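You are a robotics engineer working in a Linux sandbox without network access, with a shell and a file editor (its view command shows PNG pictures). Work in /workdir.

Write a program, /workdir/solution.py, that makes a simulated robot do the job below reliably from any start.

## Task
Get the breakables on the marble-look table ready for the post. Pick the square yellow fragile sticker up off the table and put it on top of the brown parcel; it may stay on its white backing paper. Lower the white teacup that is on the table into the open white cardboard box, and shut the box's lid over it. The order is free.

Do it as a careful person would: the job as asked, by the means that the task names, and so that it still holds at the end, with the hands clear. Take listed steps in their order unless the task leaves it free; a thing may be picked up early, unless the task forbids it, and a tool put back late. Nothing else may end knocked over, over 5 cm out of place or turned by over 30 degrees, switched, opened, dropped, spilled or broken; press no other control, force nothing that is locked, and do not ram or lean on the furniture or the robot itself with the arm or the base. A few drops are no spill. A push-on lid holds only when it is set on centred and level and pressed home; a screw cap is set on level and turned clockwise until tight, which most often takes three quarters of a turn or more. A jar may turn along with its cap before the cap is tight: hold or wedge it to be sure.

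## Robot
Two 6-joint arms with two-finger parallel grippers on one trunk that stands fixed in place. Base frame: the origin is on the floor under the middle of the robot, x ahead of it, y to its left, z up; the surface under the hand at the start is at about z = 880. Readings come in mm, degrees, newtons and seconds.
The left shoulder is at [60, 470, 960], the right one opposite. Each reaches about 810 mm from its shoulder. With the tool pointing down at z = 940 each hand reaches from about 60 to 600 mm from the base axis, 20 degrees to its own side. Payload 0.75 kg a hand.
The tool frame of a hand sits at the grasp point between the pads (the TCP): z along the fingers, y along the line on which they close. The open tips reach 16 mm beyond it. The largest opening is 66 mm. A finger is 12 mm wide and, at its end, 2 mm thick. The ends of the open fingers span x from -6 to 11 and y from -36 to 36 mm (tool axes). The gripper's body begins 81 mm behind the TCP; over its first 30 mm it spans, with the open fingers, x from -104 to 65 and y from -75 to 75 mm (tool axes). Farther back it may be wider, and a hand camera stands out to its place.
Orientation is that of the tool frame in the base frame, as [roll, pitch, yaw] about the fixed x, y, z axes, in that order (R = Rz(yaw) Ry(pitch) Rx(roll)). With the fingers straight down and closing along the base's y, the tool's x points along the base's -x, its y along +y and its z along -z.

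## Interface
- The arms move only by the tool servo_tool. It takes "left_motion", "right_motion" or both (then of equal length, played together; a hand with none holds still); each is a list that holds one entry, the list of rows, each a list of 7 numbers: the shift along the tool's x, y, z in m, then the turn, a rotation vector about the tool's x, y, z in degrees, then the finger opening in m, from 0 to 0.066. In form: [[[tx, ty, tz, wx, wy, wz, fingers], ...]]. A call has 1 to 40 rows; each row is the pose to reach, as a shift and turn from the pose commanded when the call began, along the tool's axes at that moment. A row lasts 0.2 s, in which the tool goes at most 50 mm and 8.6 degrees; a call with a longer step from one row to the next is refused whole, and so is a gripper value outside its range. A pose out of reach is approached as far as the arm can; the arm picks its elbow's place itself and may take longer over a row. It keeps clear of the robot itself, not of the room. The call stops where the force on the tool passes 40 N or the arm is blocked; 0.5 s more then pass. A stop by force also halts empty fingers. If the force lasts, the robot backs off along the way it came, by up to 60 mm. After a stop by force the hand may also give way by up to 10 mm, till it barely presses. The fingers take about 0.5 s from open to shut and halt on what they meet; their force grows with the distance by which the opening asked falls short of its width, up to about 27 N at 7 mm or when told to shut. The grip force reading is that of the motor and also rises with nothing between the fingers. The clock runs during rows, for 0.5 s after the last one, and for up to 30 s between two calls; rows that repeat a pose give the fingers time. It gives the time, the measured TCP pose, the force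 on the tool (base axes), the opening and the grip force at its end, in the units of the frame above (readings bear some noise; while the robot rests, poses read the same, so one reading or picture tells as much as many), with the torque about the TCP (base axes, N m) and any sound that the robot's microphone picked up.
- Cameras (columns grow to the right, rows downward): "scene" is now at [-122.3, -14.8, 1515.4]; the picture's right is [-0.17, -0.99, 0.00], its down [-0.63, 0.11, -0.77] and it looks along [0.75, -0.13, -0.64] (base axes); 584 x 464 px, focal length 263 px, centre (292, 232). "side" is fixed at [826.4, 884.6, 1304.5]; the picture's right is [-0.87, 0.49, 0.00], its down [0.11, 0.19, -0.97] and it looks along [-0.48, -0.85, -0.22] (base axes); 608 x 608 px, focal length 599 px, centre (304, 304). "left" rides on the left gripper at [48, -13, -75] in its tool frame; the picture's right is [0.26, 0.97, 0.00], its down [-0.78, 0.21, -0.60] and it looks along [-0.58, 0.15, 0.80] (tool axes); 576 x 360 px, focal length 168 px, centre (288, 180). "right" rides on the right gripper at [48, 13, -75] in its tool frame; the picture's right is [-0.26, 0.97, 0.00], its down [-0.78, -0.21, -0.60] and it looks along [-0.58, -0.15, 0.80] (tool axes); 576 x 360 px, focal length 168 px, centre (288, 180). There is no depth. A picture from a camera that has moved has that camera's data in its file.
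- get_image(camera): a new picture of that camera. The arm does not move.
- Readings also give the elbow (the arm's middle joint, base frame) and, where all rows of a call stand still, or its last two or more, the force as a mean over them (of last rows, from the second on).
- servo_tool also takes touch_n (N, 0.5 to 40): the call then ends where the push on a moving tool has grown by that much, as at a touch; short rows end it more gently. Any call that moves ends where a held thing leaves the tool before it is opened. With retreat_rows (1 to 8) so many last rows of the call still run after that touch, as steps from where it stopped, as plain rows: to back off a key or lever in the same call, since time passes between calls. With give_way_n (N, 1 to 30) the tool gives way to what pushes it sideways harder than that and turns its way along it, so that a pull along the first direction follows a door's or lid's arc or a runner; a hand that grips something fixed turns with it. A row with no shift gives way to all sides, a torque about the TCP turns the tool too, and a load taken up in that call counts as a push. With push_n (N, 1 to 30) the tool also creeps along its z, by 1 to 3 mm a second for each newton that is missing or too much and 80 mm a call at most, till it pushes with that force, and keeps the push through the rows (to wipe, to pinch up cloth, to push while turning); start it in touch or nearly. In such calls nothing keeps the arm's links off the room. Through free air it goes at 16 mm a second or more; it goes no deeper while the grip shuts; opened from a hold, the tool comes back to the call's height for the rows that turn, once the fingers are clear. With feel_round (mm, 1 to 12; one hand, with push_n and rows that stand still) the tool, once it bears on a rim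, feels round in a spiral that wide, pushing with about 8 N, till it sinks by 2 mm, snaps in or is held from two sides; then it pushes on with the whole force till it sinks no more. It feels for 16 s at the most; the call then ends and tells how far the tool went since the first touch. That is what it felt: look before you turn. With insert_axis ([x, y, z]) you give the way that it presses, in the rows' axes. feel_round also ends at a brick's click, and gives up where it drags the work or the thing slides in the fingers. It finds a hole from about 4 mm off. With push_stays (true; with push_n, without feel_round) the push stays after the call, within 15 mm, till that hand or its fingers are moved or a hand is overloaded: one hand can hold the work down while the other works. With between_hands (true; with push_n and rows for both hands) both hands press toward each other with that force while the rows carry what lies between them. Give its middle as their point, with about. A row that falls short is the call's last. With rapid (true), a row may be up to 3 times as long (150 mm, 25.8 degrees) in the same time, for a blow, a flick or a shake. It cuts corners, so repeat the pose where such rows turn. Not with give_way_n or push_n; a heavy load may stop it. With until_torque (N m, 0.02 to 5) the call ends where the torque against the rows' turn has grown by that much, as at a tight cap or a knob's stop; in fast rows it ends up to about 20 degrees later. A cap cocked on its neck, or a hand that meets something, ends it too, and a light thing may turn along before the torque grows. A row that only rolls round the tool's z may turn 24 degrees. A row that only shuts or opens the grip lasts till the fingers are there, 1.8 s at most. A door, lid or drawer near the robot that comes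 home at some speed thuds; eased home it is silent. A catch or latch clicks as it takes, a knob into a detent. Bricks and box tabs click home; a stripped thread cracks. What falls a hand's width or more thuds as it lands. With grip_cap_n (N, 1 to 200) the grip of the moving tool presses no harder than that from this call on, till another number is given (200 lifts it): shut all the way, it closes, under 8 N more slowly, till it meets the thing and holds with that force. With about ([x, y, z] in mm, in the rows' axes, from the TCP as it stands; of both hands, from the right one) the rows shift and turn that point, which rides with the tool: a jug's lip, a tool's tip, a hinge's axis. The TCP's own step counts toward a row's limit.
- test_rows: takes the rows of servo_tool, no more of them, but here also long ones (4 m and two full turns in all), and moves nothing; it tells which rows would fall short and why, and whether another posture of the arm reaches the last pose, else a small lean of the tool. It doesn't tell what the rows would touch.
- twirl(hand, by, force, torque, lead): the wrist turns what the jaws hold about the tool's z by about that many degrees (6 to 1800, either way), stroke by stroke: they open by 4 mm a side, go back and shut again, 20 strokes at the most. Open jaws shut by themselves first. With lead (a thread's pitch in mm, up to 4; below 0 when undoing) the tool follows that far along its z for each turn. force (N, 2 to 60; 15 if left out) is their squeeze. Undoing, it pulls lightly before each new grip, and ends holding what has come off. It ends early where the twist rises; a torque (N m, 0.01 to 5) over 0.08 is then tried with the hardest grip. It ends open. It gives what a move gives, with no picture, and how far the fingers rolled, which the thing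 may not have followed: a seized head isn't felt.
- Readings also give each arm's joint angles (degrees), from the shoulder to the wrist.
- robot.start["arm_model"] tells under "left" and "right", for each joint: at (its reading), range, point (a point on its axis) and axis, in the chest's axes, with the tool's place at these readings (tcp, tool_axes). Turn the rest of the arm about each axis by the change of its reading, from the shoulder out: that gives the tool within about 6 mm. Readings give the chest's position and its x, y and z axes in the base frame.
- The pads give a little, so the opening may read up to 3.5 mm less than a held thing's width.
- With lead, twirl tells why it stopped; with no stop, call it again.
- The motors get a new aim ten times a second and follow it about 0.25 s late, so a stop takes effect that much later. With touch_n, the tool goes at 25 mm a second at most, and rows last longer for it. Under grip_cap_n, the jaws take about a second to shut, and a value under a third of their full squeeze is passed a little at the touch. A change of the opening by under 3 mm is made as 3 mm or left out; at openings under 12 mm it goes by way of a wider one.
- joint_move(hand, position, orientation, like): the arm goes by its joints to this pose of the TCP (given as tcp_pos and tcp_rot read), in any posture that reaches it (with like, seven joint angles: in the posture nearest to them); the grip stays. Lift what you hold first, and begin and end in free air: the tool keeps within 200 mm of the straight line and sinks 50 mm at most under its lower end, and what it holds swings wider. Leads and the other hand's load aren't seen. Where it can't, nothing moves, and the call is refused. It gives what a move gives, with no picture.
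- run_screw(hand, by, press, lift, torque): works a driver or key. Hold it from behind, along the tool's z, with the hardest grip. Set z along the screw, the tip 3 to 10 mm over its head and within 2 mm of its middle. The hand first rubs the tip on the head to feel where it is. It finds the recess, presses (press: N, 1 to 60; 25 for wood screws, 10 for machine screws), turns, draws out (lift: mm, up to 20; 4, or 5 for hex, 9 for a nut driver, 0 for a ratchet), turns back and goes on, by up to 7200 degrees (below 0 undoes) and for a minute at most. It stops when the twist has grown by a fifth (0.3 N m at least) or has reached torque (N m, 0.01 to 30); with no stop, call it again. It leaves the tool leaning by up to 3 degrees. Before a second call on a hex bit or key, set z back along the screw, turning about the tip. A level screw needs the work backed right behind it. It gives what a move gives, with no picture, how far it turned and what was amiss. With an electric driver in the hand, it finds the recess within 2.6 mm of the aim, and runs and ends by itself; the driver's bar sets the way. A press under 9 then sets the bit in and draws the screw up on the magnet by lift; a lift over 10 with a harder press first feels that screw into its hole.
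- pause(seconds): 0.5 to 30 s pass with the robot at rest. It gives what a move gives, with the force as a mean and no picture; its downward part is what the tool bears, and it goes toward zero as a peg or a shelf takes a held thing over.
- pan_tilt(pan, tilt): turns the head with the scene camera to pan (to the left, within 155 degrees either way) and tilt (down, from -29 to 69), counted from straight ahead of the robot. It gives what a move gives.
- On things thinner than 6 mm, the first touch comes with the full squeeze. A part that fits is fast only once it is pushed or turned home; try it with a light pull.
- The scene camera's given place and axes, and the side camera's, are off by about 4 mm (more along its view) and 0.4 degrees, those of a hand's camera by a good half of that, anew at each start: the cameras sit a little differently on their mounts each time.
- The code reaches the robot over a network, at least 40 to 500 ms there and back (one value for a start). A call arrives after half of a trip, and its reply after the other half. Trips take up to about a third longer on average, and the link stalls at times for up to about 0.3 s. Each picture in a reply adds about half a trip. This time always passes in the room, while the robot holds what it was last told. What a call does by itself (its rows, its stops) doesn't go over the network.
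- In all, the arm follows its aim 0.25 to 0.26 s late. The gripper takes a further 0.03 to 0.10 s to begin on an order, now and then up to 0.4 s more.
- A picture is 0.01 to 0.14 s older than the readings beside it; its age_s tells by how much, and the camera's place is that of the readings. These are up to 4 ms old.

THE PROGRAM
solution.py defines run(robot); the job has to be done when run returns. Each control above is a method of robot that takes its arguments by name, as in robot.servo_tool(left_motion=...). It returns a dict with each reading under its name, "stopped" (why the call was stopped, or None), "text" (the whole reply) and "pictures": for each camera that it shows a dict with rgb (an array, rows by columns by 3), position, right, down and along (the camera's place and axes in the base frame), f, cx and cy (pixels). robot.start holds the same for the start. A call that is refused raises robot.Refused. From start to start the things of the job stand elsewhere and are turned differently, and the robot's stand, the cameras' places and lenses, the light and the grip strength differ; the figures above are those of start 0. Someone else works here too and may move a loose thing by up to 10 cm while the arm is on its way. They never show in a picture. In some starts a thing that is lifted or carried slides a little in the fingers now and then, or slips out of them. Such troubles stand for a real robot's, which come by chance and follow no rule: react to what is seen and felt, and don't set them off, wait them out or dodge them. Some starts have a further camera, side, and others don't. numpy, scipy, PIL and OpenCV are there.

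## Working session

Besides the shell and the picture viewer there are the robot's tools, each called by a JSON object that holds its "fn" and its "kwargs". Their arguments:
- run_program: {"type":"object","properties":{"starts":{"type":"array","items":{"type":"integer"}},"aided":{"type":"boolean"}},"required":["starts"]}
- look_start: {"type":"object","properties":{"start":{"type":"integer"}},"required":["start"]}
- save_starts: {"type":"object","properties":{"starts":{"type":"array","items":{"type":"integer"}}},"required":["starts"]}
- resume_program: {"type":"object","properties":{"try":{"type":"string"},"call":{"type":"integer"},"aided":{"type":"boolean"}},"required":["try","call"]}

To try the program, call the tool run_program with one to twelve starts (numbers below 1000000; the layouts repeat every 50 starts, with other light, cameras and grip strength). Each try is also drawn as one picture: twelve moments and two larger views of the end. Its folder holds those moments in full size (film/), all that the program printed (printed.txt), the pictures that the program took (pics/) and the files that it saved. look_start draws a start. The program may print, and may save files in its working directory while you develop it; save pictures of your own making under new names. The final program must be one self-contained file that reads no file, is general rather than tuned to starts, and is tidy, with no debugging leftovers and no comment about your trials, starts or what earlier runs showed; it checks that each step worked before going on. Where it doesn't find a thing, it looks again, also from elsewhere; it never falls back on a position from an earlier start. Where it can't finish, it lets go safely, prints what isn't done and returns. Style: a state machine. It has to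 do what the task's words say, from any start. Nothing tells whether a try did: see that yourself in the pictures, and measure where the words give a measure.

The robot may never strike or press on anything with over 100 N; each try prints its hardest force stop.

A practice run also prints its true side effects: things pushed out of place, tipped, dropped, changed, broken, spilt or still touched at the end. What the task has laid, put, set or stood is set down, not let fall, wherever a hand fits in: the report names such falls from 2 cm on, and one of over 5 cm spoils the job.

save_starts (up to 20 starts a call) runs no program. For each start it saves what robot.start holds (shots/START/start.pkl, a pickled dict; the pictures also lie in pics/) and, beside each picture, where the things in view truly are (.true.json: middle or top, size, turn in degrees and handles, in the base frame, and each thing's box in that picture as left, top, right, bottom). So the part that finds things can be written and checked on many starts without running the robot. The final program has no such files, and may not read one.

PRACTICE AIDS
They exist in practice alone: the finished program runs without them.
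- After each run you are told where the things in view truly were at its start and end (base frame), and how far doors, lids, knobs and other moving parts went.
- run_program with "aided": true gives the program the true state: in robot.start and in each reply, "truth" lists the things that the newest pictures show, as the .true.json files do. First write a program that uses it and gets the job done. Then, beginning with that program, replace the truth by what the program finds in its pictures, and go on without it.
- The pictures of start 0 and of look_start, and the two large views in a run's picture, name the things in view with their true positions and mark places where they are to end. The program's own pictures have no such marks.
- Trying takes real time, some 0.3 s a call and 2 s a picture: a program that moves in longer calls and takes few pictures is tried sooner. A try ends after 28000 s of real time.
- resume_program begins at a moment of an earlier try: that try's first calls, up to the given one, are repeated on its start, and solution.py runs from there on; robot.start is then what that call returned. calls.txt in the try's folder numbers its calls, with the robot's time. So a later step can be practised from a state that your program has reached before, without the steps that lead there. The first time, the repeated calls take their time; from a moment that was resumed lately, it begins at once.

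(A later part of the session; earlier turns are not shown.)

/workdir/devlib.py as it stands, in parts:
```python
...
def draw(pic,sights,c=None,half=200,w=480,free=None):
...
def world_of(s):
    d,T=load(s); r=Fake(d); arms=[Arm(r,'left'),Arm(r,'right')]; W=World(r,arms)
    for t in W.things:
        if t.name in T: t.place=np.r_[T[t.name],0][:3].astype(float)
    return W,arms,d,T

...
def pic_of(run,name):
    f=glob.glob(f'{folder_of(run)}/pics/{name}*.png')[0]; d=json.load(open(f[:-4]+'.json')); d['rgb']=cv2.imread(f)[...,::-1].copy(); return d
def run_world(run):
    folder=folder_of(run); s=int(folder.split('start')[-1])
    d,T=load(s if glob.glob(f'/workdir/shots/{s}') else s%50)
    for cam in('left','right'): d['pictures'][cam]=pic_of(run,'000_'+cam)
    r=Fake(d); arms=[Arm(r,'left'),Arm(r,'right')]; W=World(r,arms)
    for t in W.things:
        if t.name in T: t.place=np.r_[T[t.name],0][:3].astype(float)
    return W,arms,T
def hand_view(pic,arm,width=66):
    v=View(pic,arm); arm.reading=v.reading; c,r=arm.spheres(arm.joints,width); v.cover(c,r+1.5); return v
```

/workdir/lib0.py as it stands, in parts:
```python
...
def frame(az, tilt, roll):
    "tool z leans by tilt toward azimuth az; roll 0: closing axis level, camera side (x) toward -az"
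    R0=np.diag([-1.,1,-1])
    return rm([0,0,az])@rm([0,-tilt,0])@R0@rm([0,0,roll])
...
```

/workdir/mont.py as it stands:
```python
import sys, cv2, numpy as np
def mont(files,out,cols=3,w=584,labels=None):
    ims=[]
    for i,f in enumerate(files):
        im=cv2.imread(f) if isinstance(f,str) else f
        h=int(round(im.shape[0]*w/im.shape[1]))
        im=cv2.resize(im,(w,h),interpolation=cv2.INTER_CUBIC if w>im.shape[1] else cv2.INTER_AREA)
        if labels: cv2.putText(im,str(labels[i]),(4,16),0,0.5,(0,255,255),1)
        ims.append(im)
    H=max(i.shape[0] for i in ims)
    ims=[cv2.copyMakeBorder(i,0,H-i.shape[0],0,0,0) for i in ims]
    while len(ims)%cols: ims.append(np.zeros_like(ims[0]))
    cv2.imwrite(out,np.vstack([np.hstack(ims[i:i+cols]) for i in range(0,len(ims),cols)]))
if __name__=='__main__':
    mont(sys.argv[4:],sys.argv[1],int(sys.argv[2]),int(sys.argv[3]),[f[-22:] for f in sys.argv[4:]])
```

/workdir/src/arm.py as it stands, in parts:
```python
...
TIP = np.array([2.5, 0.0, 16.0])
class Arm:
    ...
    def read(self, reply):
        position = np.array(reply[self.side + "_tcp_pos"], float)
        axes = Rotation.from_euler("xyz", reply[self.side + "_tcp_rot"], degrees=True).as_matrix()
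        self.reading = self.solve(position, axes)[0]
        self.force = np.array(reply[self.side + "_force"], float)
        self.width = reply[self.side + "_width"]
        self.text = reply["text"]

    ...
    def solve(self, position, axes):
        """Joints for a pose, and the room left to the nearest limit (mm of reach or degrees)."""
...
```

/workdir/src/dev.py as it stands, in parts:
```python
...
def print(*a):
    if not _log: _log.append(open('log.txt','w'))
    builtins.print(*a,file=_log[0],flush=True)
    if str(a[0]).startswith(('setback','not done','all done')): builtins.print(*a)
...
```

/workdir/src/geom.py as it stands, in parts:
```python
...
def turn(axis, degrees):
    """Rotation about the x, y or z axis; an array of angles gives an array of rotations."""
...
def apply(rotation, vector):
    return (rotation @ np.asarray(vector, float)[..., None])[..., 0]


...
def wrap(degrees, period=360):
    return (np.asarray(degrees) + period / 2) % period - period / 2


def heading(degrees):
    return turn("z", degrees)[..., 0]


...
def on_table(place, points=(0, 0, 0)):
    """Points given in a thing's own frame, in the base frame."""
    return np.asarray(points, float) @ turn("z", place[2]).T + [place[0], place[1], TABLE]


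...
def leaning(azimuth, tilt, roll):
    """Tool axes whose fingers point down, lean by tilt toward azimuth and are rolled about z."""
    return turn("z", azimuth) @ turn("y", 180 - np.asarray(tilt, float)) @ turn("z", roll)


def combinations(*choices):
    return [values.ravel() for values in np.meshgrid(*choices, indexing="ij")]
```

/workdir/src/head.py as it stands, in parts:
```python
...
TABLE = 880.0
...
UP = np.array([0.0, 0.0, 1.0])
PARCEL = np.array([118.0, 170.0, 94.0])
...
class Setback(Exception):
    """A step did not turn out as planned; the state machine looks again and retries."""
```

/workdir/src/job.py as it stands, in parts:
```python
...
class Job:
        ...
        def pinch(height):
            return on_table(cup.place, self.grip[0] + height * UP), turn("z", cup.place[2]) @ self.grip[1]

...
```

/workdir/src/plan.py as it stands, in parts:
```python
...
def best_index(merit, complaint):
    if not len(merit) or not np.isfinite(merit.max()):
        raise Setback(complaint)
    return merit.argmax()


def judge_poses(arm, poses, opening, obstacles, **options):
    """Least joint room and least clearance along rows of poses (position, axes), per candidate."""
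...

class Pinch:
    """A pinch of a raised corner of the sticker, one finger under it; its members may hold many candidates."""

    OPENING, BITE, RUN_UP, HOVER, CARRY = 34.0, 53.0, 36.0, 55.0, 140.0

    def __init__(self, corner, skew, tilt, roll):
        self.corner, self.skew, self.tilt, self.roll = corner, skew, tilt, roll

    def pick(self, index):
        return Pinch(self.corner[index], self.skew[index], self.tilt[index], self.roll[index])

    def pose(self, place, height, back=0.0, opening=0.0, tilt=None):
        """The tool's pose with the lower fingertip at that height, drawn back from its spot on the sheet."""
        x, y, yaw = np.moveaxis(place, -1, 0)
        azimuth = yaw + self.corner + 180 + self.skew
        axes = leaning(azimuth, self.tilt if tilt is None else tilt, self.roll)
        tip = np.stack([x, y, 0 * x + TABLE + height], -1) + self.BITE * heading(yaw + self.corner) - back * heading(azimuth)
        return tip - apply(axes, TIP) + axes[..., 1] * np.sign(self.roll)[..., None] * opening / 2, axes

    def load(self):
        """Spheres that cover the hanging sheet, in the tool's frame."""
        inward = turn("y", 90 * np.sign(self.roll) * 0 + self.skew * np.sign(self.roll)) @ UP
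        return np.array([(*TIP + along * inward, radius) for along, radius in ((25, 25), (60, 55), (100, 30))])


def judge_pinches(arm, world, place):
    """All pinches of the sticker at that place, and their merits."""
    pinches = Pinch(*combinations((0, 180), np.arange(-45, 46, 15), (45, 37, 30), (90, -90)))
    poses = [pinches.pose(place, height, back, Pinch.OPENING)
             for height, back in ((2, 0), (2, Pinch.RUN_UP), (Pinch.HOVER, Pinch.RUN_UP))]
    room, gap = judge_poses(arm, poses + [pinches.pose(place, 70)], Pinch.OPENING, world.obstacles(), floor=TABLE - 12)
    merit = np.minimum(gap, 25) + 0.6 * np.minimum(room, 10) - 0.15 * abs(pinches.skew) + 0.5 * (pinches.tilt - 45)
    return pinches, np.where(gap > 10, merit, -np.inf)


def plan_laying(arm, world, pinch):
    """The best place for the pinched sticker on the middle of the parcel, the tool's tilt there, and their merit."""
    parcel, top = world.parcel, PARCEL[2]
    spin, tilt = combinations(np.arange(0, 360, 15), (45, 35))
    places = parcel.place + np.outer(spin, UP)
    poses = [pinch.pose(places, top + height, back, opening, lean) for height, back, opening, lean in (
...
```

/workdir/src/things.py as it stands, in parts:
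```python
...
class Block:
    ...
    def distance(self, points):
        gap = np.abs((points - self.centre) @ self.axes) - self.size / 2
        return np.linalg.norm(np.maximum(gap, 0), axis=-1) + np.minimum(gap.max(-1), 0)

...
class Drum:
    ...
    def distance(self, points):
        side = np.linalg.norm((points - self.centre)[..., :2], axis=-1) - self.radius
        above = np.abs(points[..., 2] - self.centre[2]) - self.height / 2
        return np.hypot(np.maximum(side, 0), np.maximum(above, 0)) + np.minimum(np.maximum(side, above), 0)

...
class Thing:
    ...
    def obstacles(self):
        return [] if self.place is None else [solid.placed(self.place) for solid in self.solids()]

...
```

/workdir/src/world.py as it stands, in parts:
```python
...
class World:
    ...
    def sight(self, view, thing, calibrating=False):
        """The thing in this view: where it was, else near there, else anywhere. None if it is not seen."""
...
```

```bash
cd /workdir && python3 - <<'E'
s=open('src/plan.py').read()
s=s[:s.index('class Pinch:')]+'''class Pinch:
    """A pinch of a raised corner of the sticker, one finger under it; its members may hold many candidates."""

    OPENING, BITE, RUN_UP, HOVER, CARRY = 34.0, 53.0, 36.0, 55.0, 140.0

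    def __init__(self, corner, skew, roll, tilt):
        self.corner, self.skew, self.roll, self.tilt = corner, skew, roll, tilt

    def pick(self, index):
        return Pinch(self.corner[index], self.skew[index], self.roll[index], self.tilt[index])

    def pose(self, place, height, back=0.0, opening=0.0, tilt=None):
        """The tool's pose with the lower fingertip at that height, drawn back from its spot on the sheet."""
        azimuth = place[..., 2] + self.corner + 180 + self.skew
        axes = leaning(azimuth, self.tilt if tilt is None else tilt, self.roll)
        tip = place * [1, 1, 0] + self.BITE * heading(place[..., 2] + self.corner) - back * heading(azimuth)
        to_middle = axes[..., 1] * np.sign(self.roll)[..., None] * opening / 2
        return tip + (TABLE + height) * UP + to_middle - apply(axes, TIP), axes

    def load(self):
        """Spheres that cover the hanging sheet, in the tool's frame."""
        inward = turn("y", self.skew * np.sign(self.roll)) @ UP
        return np.array([(*TIP + along * inward, radius) for along, radius in ((20, 25), (55, 55), (95, 32))])


def plan_laying(arm, world, pinch):
    """The best place for the pinched sticker on the middle of the parcel, the tool's tilt there, and their merit."""
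    parcel = world.parcel
    spin, tilt = combinations(np.arange(0, 360, 15), (45, 35))
    places, upright = parcel.place + np.outer(spin, UP), np.full(len(spin), -5)
    steps = [(Pinch.CARRY, -30, 0, tilt), (3, 0, 0, tilt), (3, 0, 25, tilt / 2), (3, 0, 25, upright), (45, 41, 66, upright)]
    poses = [pinch.pose(places, PARCEL[2] + height, *step) for height, *step in steps]
    room, gap = judge_poses(arm, poses, 66, world.obstacles(parcel, world.sticker))
    swing = abs(np.diff([arm.solve(*pose)[0] for pose in poses], axis=0)).max((0, 2))
    merit = 0.3 * np.minimum(gap, 30) + np.minimum(room, 10) - 0.15 * abs(wrap(spin - 45, 90)) + 0.2 * tilt - 0.05 * swing
    merit = np.where(gap > 10, merit, -np.inf)
    return places[merit.argmax()], tilt[merit.argmax()], merit.max()


def sliding_places(world):
    """Places to which the sticker can be slid over the table (the first is its own), and what that costs."""
    start, steps = world.sticker.place, np.arange(-150, 151, 25)
    changes = np.column_stack(combinations(steps, steps, (0, -20, 20, -40, 40)))
    cost = 0.06 * np.hypot(changes[:, 0], changes[:, 1]) + 0.15 * abs(changes[:, 2]) + 7 * changes.any(1)
    way = (start + np.linspace(0, 1, 6)[:, None, None] * changes) * [1, 1, 0] + (TABLE + 5) * UP
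    gap = np.min([solid.distance(way) for solid in world.obstacles(world.sticker)], axis=0)
    usable = (gap >= np.minimum(gap[0], 85)).all(0) & (way[-1, :, 0] >= min(start[0], 340))
    order = [i for i in np.argsort(cost) if usable[i]]
    return start + changes[order], cost[order]


def plan_pinch(arms, world):
    """An arm, a pinch that can also lay the sticker on the parcel, and where the sticker has to lie for it."""
    places, cost = sliding_places(world)
    kinds = Pinch(*combinations((0, 180), (0, -15, 15, -30, 30), (90, -90), (45,)))
    place, kind = combinations(np.arange(len(places)), np.arange(len(kinds.roll)))
    pinches, options = kinds.pick(kind), []
    steps = [(2, 0), (2, Pinch.RUN_UP), (Pinch.HOVER, Pinch.RUN_UP), (70, 0)]
    poses = [pinches.pose(places[place], *step, Pinch.OPENING) for step in steps]
    for arm in arms:
        laying = np.array([plan_laying(arm, world, kinds.pick(i))[2] for i in range(len(kinds.roll))])
        if np.isfinite(laying.max()):
            room, gap = judge_poses(arm, poses, Pinch.OPENING, world.obstacles(), floor=TABLE - 20)
            margin = np.where(cost[place] > 0, 0.25 * np.minimum(gap - 45, 0) + 0.3 * np.minimum(room - 20, 0), 0)
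            merit = 0.6 * np.minimum(gap, 22) + 0.6 * np.minimum(room, 10) - 0.12 * abs(pinches.skew) + margin
            merit = np.where(gap > 12, merit + 0.6 * laying[kind] - cost[place] - arms.index(arm), -np.inf)
            options.append((merit.max(), arm, pinches.pick(merit.argmax()), places[place[merit.argmax()]]))
    return options[best_index(np.array([option[0] for option in options]), "no way to pinch the sticker")][1:]


def pressing(place, height, axes):
    """The pose in which the shut fingertips are over the middle of a sheet; the axes turn along with it."""
    axes = turn("z", place[2]) @ axes
    return on_table(place, height * UP) - apply(axes, TIP), axes


def plan_slide(arms, world, goal):
    """An arm (rather the first), and the tool's axes in the sticker's frame, that slide the sticker to the goal."""
    sticker, options = world.sticker, []
    azimuth, tilt, roll = combinations(np.arange(0, 360, 15), (0, 12, 24, 36, 48), (0, 180))
    axes = leaning(azimuth, tilt, roll)
    poses = [pressing(place, sticker.lift + height, axes)
             for place in (sticker.place, (sticker.place + goal) / 2, goal) for height in (0, Pinch.HOVER)]
    for arm in arms:
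        room, gap = judge_poses(arm, poses, 0, world.obstacles(*[world.parcel] * (sticker.lift > 0)))
        merit = 0.4 * np.minimum(gap, 30) + 0.6 * np.minimum(room, 10) - 0.1 * tilt - 4 * arms.index(arm)
        merit = np.where(gap > 8, merit - 0.008 * abs(arm.solve(*poses[0])[0] - arm.joints).max(1), -np.inf)
        options.append((merit.max(), arm, axes[merit.argmax()]))
    return options[best_index(np.array([option[0] for option in options]), "no way to slide the sticker")][1:]
'''
open('src/plan.py','w').write(s)
E
cat > t22.py <<'E'
from devlib import *
for s in range(40):
    W,arms,d,T=world_of(s); t0=time.time()
    try:
        arm,p,pl=plan_pinch(arms,W); _,tilt,ml=plan_laying(arm,W,p); ch=pl-W.sticker.place
        o=f"{arm.side} corner {wrap(p.corner+pl[2]):.0f} skew {p.skew} roll {p.roll} lay {ml:.0f} tilt {tilt}"
        if ch.any():
            a2,ax=plan_slide([arm]+[a for a in arms if a is not arm],W,pl); o+=f" SLIDE {ch} {a2.side} tilt {np.degrees(np.arccos(-ax[2,2])):.0f}"
            W.sticker.place=pl+[8,-8,5]; arm,p,p2=plan_pinch(arms,W); o+=' again' if (p2-W.sticker.place).any() else ''
    except Setback as e: o=e
    print(s,T['sticker'][:2],W.parcel.place,o,'%.0fs'%(time.time()-t0))
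E
OMP_NUM_THREADS=1 python3 t22.py | sed -E 's/ +/ /g; s/\. / /g'
```

```text
0 [550 20.] [368 88 -82.] no way to slide the sticker 1s
1 [500 20.] [367 208 2.] left corner 117 skew -15 roll -90 lay 26 tilt 45 SLIDE [ 75 0 -20.] left tilt 36 2s
2 [500 -30.] [ 446 -169 -73.] right corner 137 skew 30 roll -90 lay 26 tilt 45 0s
3 [550 170.] [390 202 96.] no way to slide the sticker 1s
4 [550 20.] [ 389 98 -159.] no way to slide the sticker 1s
5 [500 220.] [ 305 327 -137.] left corner 137 skew -15 roll -90 lay 27 tilt 45 SLIDE [75 50 0.] left tilt 0 2s
6 [550 20.] [ 408 -30 -159.] no way to pinch the sticker 0s
7 [500 70.] [450 275 85.] left corner 137 skew 30 roll 90 lay 25 tilt 35 1s
8 [500 20.] [295 150 179.] left corner 137 skew -30 roll -90 lay 26 tilt 45 1s
9 [500 -30.] [ 424 135 -125.] no way to slide the sticker 0s
10 [500 20.] [335 83 171.] left corner 117 skew -15 roll -90 lay 26 tilt 45 SLIDE [ 50 0 -20.] left tilt 36 1s
11 [500 20.] [303 19 92.] left corner 97 skew 0 roll -90 lay 27 tilt 45 SLIDE [ 0 0 -40.] left tilt 24 2s
12 [500 120.] [ 392 313 -110.] left corner 137 skew 30 roll 90 lay 27 tilt 45 1s
13 [500 70.] [283 135 73.] left corner 97 skew 0 roll -90 lay 26 tilt 45 SLIDE [ 0 0 -40.] left tilt 36 1s
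14 [500 -30.] [ 319 -136 105.] right corner 137 skew 30 roll -90 lay 27 tilt 45 1s
15 [500 220.] [341 202 -40.] left corner 117 skew 0 roll -90 lay 26 tilt 45 SLIDE [ 25 25 -20.] left tilt 12 2s
16 [500 -30.] [294 -62 121.] left corner 137 skew -30 roll 90 lay 12 tilt 35 SLIDE [ 75 -25 0.] left tilt 48 2s
17 [550 70.] [ 329 28 -144.] left corner 137 skew -15 roll -90 lay 27 tilt 45 1s
18 [550 20.] [326 14 11.] left corner 137 skew -15 roll -90 lay 26 tilt 45 1s
19 [500 120.] [306 161 31.] left corner 137 skew -30 roll -90 lay 27 tilt 45 1s
20 [550 70.] [404 -76 108.] right corner 177 skew 30 roll -90 lay 27 tilt 45 SLIDE [-125 50 40.] left tilt 24 1s
21 [500 120.] [275 102 -86.] left corner 137 skew -15 roll -90 lay 25 tilt 45 1s
22 [500 20.] [348 -39 -11.] no way to slide the sticker 0s
23 [550 -30.] [ 427 -176 -67.] right corner 177 skew 0 roll -90 lay 27 tilt 45 SLIDE [-25 25 40.] left tilt 36 1s
24 [500 220.] [324 371 18.] left corner 97 skew 0 roll -90 lay 27 tilt 45 SLIDE [ 25 0 -40.] left tilt 0 1s
25 [500 120.] [284 103 36.] left corner 137 skew -15 roll -90 lay 27 tilt 45 1s
26 [500 70.] [360 236 -10.] left corner 137 skew -30 roll -90 lay 26 tilt 45 SLIDE [ 75 -25 0.] left tilt 36 2s
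27 [500 20.] [332 27 -88.] no way to slide the sticker 1s
28 [500 20.] [332 178 179.] left corner 97 skew 0 roll -90 lay 27 tilt 45 SLIDE [ 25 0 -40.] left tilt 24 2s
29 [500 220.] [299 170 81.] left corner 137 skew -15 roll -90 lay 26 tilt 45 1s
30 [500 120.] [351 27 169.] left corner 137 skew -15 roll -90 lay 26 tilt 45 1s
31 [500 -30.] [298 -55 80.] left corner 137 skew -30 roll -90 lay 17 tilt 45 1s
32 [500 20.] [256 72 11.] left corner 137 skew -30 roll -90 lay 26 tilt 45 2s
33 [500 20.] [317 100 63.] left corner 117 skew 0 roll -90 lay 26 tilt 45 SLIDE [ 75 25 -20.] left tilt 36 2s
34 [500 20.] [297 38 64.] left corner 137 skew -30 roll -90 lay 26 tilt 45 SLIDE [25 25 0.] left tilt 36 3s
35 [500 20.] [292 -76 150.] right corner -83 skew -30 roll 90 lay 26 tilt 45 SLIDE [ 0 75 -40.] left tilt 24 again 1s
36 [500 -30.] [325 136 34.] left corner 117 skew 0 roll -90 lay 27 tilt 45 SLIDE [ 75 0 -20.] right tilt 36 2s
37 [500 -30.] [289 -94 10.] right corner 137 skew 30 roll -90 lay 27 tilt 45 SLIDE [ 75 -50 0.] right tilt 24 1s
38 [500 120.] [ 288 170 -177.] left corner 137 skew -30 roll -90 lay 26 tilt 45 1s
39 [550 70.] [337 55 61.] left corner 137 skew -15 roll -90 lay 26 tilt 45 1s
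```

```bash
cd /workdir && cat > t23.py <<'E'
from devlib import *
ims=[]
for st in (0,1,2,3,4,5,7,8,11,15,24,26):
    run=f'015_start{st}'; fs=sorted(glob.glob(f'runs/{run}/pics/*_left.png'))
    W,(L,R),T=run_world(run); pic=pic_of(run,fs[1].split('/')[-1][:-4]); v=hand_view(pic,L); o=[]; ss=[]
    for turn_ in (0,90):
        W.sticker.place=T['sticker']+[6,-5,turn_]
        s=W.sight(v,W.sticker,True); o.append(f"{s.score:.2f} g {s.gain:.1f} sh {s.share:.2f} {(s.place-T['sticker'])} {s.change}" if s else 'NONE'); ss+=[s] if s else []
    print(st,*o,sep=' | '); ims.append(draw(pic,ss,c=on_table(T['sticker']),half=95,w=330))
mont(ims,'o.png',6,330)
E
OMP_NUM_THREADS=1 python3 t23.py | sed -E 's/ +/ /g; s/\. / /g'
```

```text
0 | 0.94 g 29.3 sh 1.00 [ 6.9 -12 0.1] [ 0.2 0 -0.6 -2.6 -2.5 0.2] | 0.68 g 14.5 sh 1.00 [-3.5 -5 89.4] [ 0.3 -1.3 -0.9 -1.2 1.3 -2.5]
1 | 0.96 g 29.8 sh 0.98 [ 2.1 -9.2 -1.3] [ 0.2 0.1 -0.2 -1.6 -0.8 -0.9] | 0.81 g 22.0 sh 1.00 [-2.1 5.6 86.2] [-0 -0.7 -0.3 0.3 2.1 -0.3]
2 | 0.96 g 30.4 sh 1.00 [ 3.9 -6.9 -1.4] [ 0.1 0.1 -0.2 -1.6 -1.2 -0.4] | 0.78 g 20.4 sh 1.00 [ 7.1 12.5 86.9] [-0.5 -0.6 -0.6 4.1 0.8 1.4]
3 | 0.96 g 29.5 sh 0.96 [ 5.8 -3.4 -1.8] [-0 0.2 -0.1 0.4 -1.1 0.2] | 0.80 g 20.9 sh 0.98 [-7.8 4.2 87.6] [-0 -0.3 -0.3 0.6 2.2 -1.2]
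4 | 0.96 g 30.5 sh 1.00 [ 5 -1.6 -1.4] [-0.1 0.4 -0 0.5 -1.2 0.6] | 0.72 g 16.5 sh 1.00 [ 2.1 -1.3 89.1] [ 0 -0.2 -0.3 0.4 0.1 -0.4]
5 | 0.96 g 28.4 sh 0.93 [ 4 -3.4 0.1] [-0 0 -0.3 -0.8 -0.9 0 ] | 0.88 g 24.1 sh 0.93 [ 7.2 9.4 89.4] [-0.4 0.1 -0.3 2.1 -0.4 -0.1]
7 | 0.94 g 29.6 sh 1.00 [ -1.4 -11.4 -3.6] [ 0.4 0.1 -0.1 -2.4 -0.7 -1.6] | 0.82 g 22.3 sh 1.00 [-1 5.1 82.4] [-0 -0.5 -0.4 0.8 1.8 -0.5]
8 | 0.96 g 30.5 sh 1.00 [ 3.4 -6.7 -3.2] [ 0.1 0 -0.3 -0.8 -0.9 -0.7] | 0.84 g 23.7 sh 1.00 [ 0.9 6.6 83.6] [-0.1 -0.5 -0.4 1.2 1.4 -0.1]
11 | 0.95 g 29.8 sh 1.00 [11.3 -0 1.7] [-0.3 0.2 -0.3 1.9 -1.9 1.1] | 0.82 g 22.1 sh 1.00 [ 1.7 4 90.1] [-0.1 -0.1 -0.2 0.8 0.1 0.4]
15 | 0.96 g 27.9 sh 0.91 [ 2.1 -6.2 -0.5] [ 0.1 -0 -0.1 -1.2 0 -0.1] | 0.91 g 25.8 sh 0.93 [ 2.3 7 88.9] [-0.3 -0.1 -0.2 1.4 1.1 -0.2]
24 | 0.96 g 28.8 sh 0.95 [ 6.3 -1.2 0.5] [-0.1 0.1 -0.4 0.4 -1.5 0.1] | 0.82 g 22.2 sh 0.98 [ 7.6 6.4 89.6] [-0.3 0.1 -0.3 2 -1.2 -0.1]
26 | 0.96 g 29.3 sh 0.96 [ 4.7 -4.5 -3.1] [ 0 0.1 -0.3 -0.6 -1.7 -0.5] | 0.83 g 22.3 sh 0.96 [ 1 7.2 84 ] [-0.2 -0.4 -0.6 1 0.8 -0.1]
```

View /workdir/o.png

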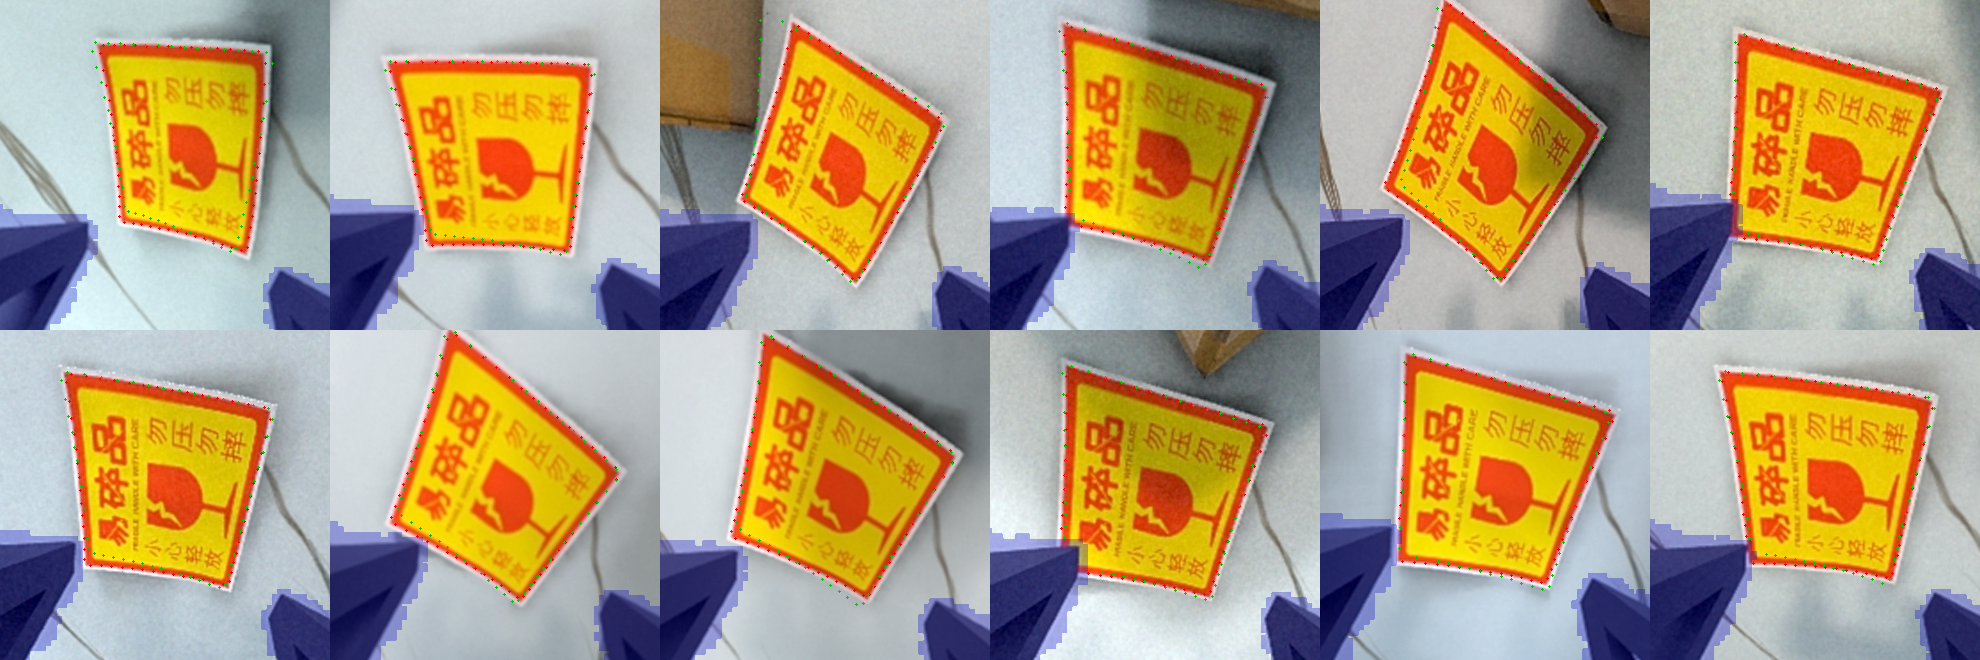

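```bash
cd /workdir && python3 - <<'E'
s=open('src/plan.py').read()
s=s[:s.index('class Pinch:')]+'''class Pinch:
    """A pinch of a raised corner of the sticker, one finger under it; its members may hold many candidates.

    The fingers come in skewed from the diagonal, tilted toward the sheet and banked to the side.
    """

    OPENING, BITE, RUN_UP, HOVER, CARRY = 34.0, 53.0, 36.0, 55.0, 140.0

    def __init__(self, *members):
        self.corner, self.skew, self.roll, self.tilt, self.bank = self.members = np.broadcast_arrays(*members)

    def pick(self, index):
        return Pinch(*(member[index] for member in self.members))

    def pose(self, place, height, back=0.0, opening=0.0, tilt=None):
        """The tool's pose with the lower fingertip at that height, drawn back from its spot on the sheet."""
        azimuth = place[..., 2] + self.corner + 180 + self.skew
        axes = turn("z", azimuth) @ turn("x", self.bank) @ leaning(0, self.tilt if tilt is None else tilt, self.roll)
        tip = place * [1, 1, 0] + self.BITE * heading(place[..., 2] + self.corner) - back * heading(azimuth)
        to_middle = axes[..., 1] * np.sign(self.roll)[..., None] * opening / 2
        return tip + (TABLE + height) * UP + to_middle - apply(axes, TIP), axes

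    def load(self):
        """Spheres that cover the hanging sheet, in the tool's frame."""
        inward = turn("y", self.skew * np.sign(self.roll)) @ UP
        return np.array([(*TIP + along * inward, radius) for along, radius in ((20, 25), (55, 55), (95, 32))])


def plan_laying(arm, world, held):
    """How best to lay the held sticker on the middle of the parcel: its place, the pinch there, and the merit."""
    spin, tilt, bank = combinations(np.arange(0, 360, 15), (45, 35), (0, -12, 12, -24, 24))
    places, pinches = world.parcel.place + np.outer(spin, UP), Pinch(held.corner, held.skew, held.roll, tilt, bank)
    steps = [(Pinch.CARRY, -30), (3, 0), (3, 0, 25, 20), (3, 0, 25, -5), (45, 41, 66, -5)]
    poses = [pinches.pose(places, PARCEL[2] + height, *step) for height, *step in steps]
    room, gap = judge_poses(arm, poses, 66, world.obstacles(world.parcel, world.sticker))
    swing = abs(np.diff([arm.solve(*pose)[0] for pose in poses], axis=0)).max((0, 2))
    merit = 0.3 * np.minimum(gap, 30) + np.minimum(room, 10) - 0.12 * abs(wrap(spin - 45, 90)) - 0.05 * swing
    merit = np.where(gap > 10, merit + 0.2 * tilt - 0.25 * abs(bank), -np.inf)
    return places[merit.argmax()], pinches.pick(merit.argmax()), merit.max()


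class Slide:
    """A way to slide the sticker to a goal, with the shut fingertips pressed on its middle."""

    def __init__(self, arms, world, goal):
        self.start, self.goal, self.lift = world.sticker.place, goal, world.sticker.lift
        azimuth, tilt, roll = combinations(np.arange(0, 360, 15), (0, 12, 24, 36, 48), (0, 90, 180, 270))
        self.axes, options = leaning(azimuth, tilt, roll), []
        poses = [self.pose(share, height) for share in (0, 0.5, 1) for height in (0, Pinch.HOVER)]
        for arm in arms:
            room, gap = judge_poses(arm, poses, 0, world.obstacles(*[world.parcel] * (self.lift > 0)))
            merit = 0.4 * np.minimum(gap, 25) + 0.6 * np.minimum(room, 10) - 0.08 * tilt - 2 * (roll % 180 > 0)
            merit = np.where(gap > 10, merit - 0.008 * abs(arm.solve(*poses[0])[0] - arm.joints).max(1), -np.inf)
            options.append((merit.max() - 3 * arms.index(arm), arm, self.axes[merit.argmax()]))
        self.merit, self.arm, self.axes = max(options, key=lambda option: option[0])

    def pose(self, share, height):
        place = self.start + share * (self.goal - self.start)
        axes = turn("z", place[2]) @ self.axes
        return on_table(place, (self.lift + height) * UP) - apply(axes, TIP), axes


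def sliding_places(world):
    """Places to which the sticker could be slid over the table, its own among them, and what that costs."""
    start, steps = world.sticker.place, np.arange(-175, 176, 25)
    changes = np.column_stack(combinations(steps, steps, (0, -20, 20, -40, 40)))
    cost = 0.04 * np.hypot(changes[:, 0], changes[:, 1]) + 0.15 * abs(changes[:, 2]) + 7 * changes.any(1)
    way = (start + np.linspace(0, 1, 6)[:, None, None] * changes) * [1, 1, 0] + (TABLE + 5) * UP
    gap = np.min([solid.distance(way) for solid in world.obstacles(world.sticker)], axis=0)
    usable = (gap >= np.minimum(gap[0], 85)).all(0) & (way[-1, :, 0] >= min(start[0], 340))
    return start + changes[usable], cost[usable]


def plan_pinch(arms, world):
    """An arm, a pinch that can also lay the sticker on the parcel, and the slide that it needs first, if any."""
    places, cost = sliding_places(world)
    kinds = Pinch(*combinations((0, 180), (0, -15, 15, -30, 30), (90, -90)), 45, 0)
    place, kind = combinations(np.arange(len(places)), np.arange(len(kinds.roll)))
    pinches, options = kinds.pick(kind), []
    steps = [(2, 0), (2, Pinch.RUN_UP), (Pinch.HOVER, Pinch.RUN_UP), (70, 0)]
    poses = [pinches.pose(places[place], *step, Pinch.OPENING) for step in steps]
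    for arm in arms:
        laying = np.array([plan_laying(arm, world, kinds.pick(i))[2] for i in range(len(kinds.roll))])
        room, gap = judge_poses(arm, poses, Pinch.OPENING, world.obstacles(), floor=TABLE - 20)
        margin = np.where(cost[place] > 0, 0.25 * np.minimum(gap - 45, 0) + 0.3 * np.minimum(room - 20, 0), 0)
        merit = 0.6 * np.minimum(gap, 22) + 0.6 * np.minimum(room, 10) - 0.12 * abs(pinches.skew) + margin
        merit = np.where(gap > 12, merit + 0.6 * laying[kind] - cost[place], -np.inf).reshape(len(places), -1)
        options += [(row.max() - arms.index(arm), arm, i, kinds.pick(row.argmax())) for i, row in enumerate(merit)]
    best = -np.inf, None
    for merit, arm, i, pinch in sorted(options, key=lambda option: -option[0])[:200]:
        if merit > best[0]:
            slide = Slide(sorted(arms, key=lambda other: other is not arm), world, places[i]) if cost[i] else None
            merit += min(slide.merit - 10, 0) if slide else 0
            best = max(best, (merit, (arm, pinch, slide)), key=lambda option: option[0])
    if not best[1]:
        raise Setback("no way to pinch the sticker")
    return best[1]
'''
open('src/plan.py','w').write(s)
E
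cat > t22.py <<'E'
from devlib import *
for s in range(40):
    W,arms,d,T=world_of(s); t0=time.time(); W.box.lid=0
    try:
        arm,p,sl=plan_pinch(arms,W); _,lp,ml=plan_laying(arm,W,p); pl=sl.goal if sl else W.sticker.place
        o=f"{arm.side} corner {wrap(p.corner+pl[2]):.0f} skew {p.skew} roll {p.roll} lay {ml:.0f} tilt {lp.tilt} bank {lp.bank}"
        if sl:
            o+=f" SLIDE {sl.goal-sl.start} {sl.arm.side} tilt {np.degrees(np.arccos(-sl.axes[2,2])):.0f} m {sl.merit:.0f}"
            W.sticker.place=pl+[8,-8,5]; o+=' again' if plan_pinch(arms,W)[2] else ''
    except Setback as e: o=e
    print(s,o,'%.0fs'%(time.time()-t0))
E
OMP_NUM_THREADS=1 python3 t22.py | sed -E 's/ +/ /g; s/\. / /g'
```

```text
0 left corner 137 skew -30 roll -90 lay 26 tilt 45 bank 0 SLIDE [50 75 0.] left tilt 36 m 7 5s
1 left corner 137 skew -15 roll -90 lay 26 tilt 45 bank 0 SLIDE [125 50 0.] left tilt 36 m 12 4s
2 right corner 137 skew 30 roll -90 lay 26 tilt 45 bank 0 2s
3 left corner 137 skew -15 roll -90 lay 26 tilt 45 bank 0 SLIDE [ 0 125 0.] left tilt 36 m 10 3s
4 left corner 137 skew -15 roll -90 lay 27 tilt 45 bank 0 SLIDE [ 50 100 0.] left tilt 48 m 6 4s
5 left corner 137 skew -15 roll -90 lay 27 tilt 45 bank 0 SLIDE [75 50 0.] left tilt 0 m 16 4s
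6 left corner 137 skew -15 roll -90 lay 20 tilt 45 bank 24 SLIDE [50 25 0.] left tilt 36 m 10 3s
7 left corner 137 skew 30 roll 90 lay 25 tilt 45 bank 0 2s
8 left corner 137 skew -30 roll -90 lay 26 tilt 45 bank 0 2s
9 left corner 177 skew 0 roll 90 lay 26 tilt 45 bank 0 SLIDE [ 0 0 40.] right tilt 24 m 8 2s
10 left corner 137 skew -30 roll -90 lay 26 tilt 45 bank 0 SLIDE [75 25 0.] left tilt 36 m 11 3s
11 left corner 137 skew -30 roll -90 lay 26 tilt 45 bank 0 SLIDE [50 0 0.] left tilt 36 m 11 4s
12 left corner 137 skew 30 roll 90 lay 27 tilt 45 bank 0 1s
13 left corner 117 skew 0 roll -90 lay 26 tilt 45 bank 0 SLIDE [ 50 25 -20.] left tilt 24 m 14 3s
14 right corner 137 skew 30 roll -90 lay 27 tilt 45 bank 0 2s
15 left corner 137 skew -15 roll -90 lay 27 tilt 45 bank 0 SLIDE [50 50 0.] left tilt 12 m 15 4s
16 left corner 137 skew -30 roll -90 lay 23 tilt 45 bank 12 2s
17 left corner 137 skew -15 roll -90 lay 27 tilt 45 bank 0 2s
18 left corner 137 skew -15 roll -90 lay 26 tilt 45 bank 0 2s
19 left corner 137 skew -30 roll -90 lay 27 tilt 45 bank 0 2s
20 left corner 137 skew -30 roll -90 lay 16 tilt 45 bank 24 2s
21 left corner 137 skew -15 roll -90 lay 27 tilt 45 bank 0 2s
22 left corner 137 skew -30 roll -90 lay 23 tilt 45 bank 12 2s
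23 right corner 157 skew 30 roll -90 lay 26 tilt 45 bank 0 SLIDE [-25 25 20.] left tilt 36 m 8 4s
24 left corner 137 skew 0 roll -90 lay 27 tilt 45 bank 0 SLIDE [100 100 0.] left tilt 0 m 15 4s
25 left corner 137 skew -15 roll -90 lay 27 tilt 45 bank 0 2s
26 left corner 137 skew -30 roll -90 lay 26 tilt 45 bank 0 SLIDE [ 75 -25 0.] left tilt 36 m 11 3s
27 left corner 137 skew -30 roll -90 lay 26 tilt 45 bank 0 SLIDE [25 75 0.] left tilt 36 m 11 4s
28 left corner 117 skew 0 roll -90 lay 27 tilt 45 bank 0 SLIDE [ 75 25 -20.] left tilt 36 m 13 5s
29 left corner 137 skew -15 roll -90 lay 26 tilt 45 bank 0 2s
30 left corner 137 skew -15 roll -90 lay 26 tilt 45 bank 0 2s
31 left corner 137 skew -30 roll -90 lay 22 tilt 45 bank 12 2s
32 left corner 137 skew -30 roll -90 lay 26 tilt 45 bank 0 3s
33 left corner 117 skew 0 roll -90 lay 26 tilt 45 bank 0 SLIDE [ 75 50 -20.] left tilt 24 m 13 3s
34 left corner 137 skew -30 roll -90 lay 26 tilt 45 bank 0 SLIDE [25 25 0.] left tilt 36 m 12 5s
35 left corner 137 skew -30 roll -90 lay 23 tilt 45 bank 12 2s
36 left corner 117 skew 0 roll -90 lay 26 tilt 45 bank 0 SLIDE [ 75 0 -20.] right tilt 36 m 9 4s
37 left corner 137 skew 15 roll -90 lay 20 tilt 45 bank 24 2s
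38 left corner 137 skew -30 roll -90 lay 26 tilt 45 bank 0 2s
39 left corner 137 skew -15 roll -90 lay 26 tilt 45 bank 0 2s
```

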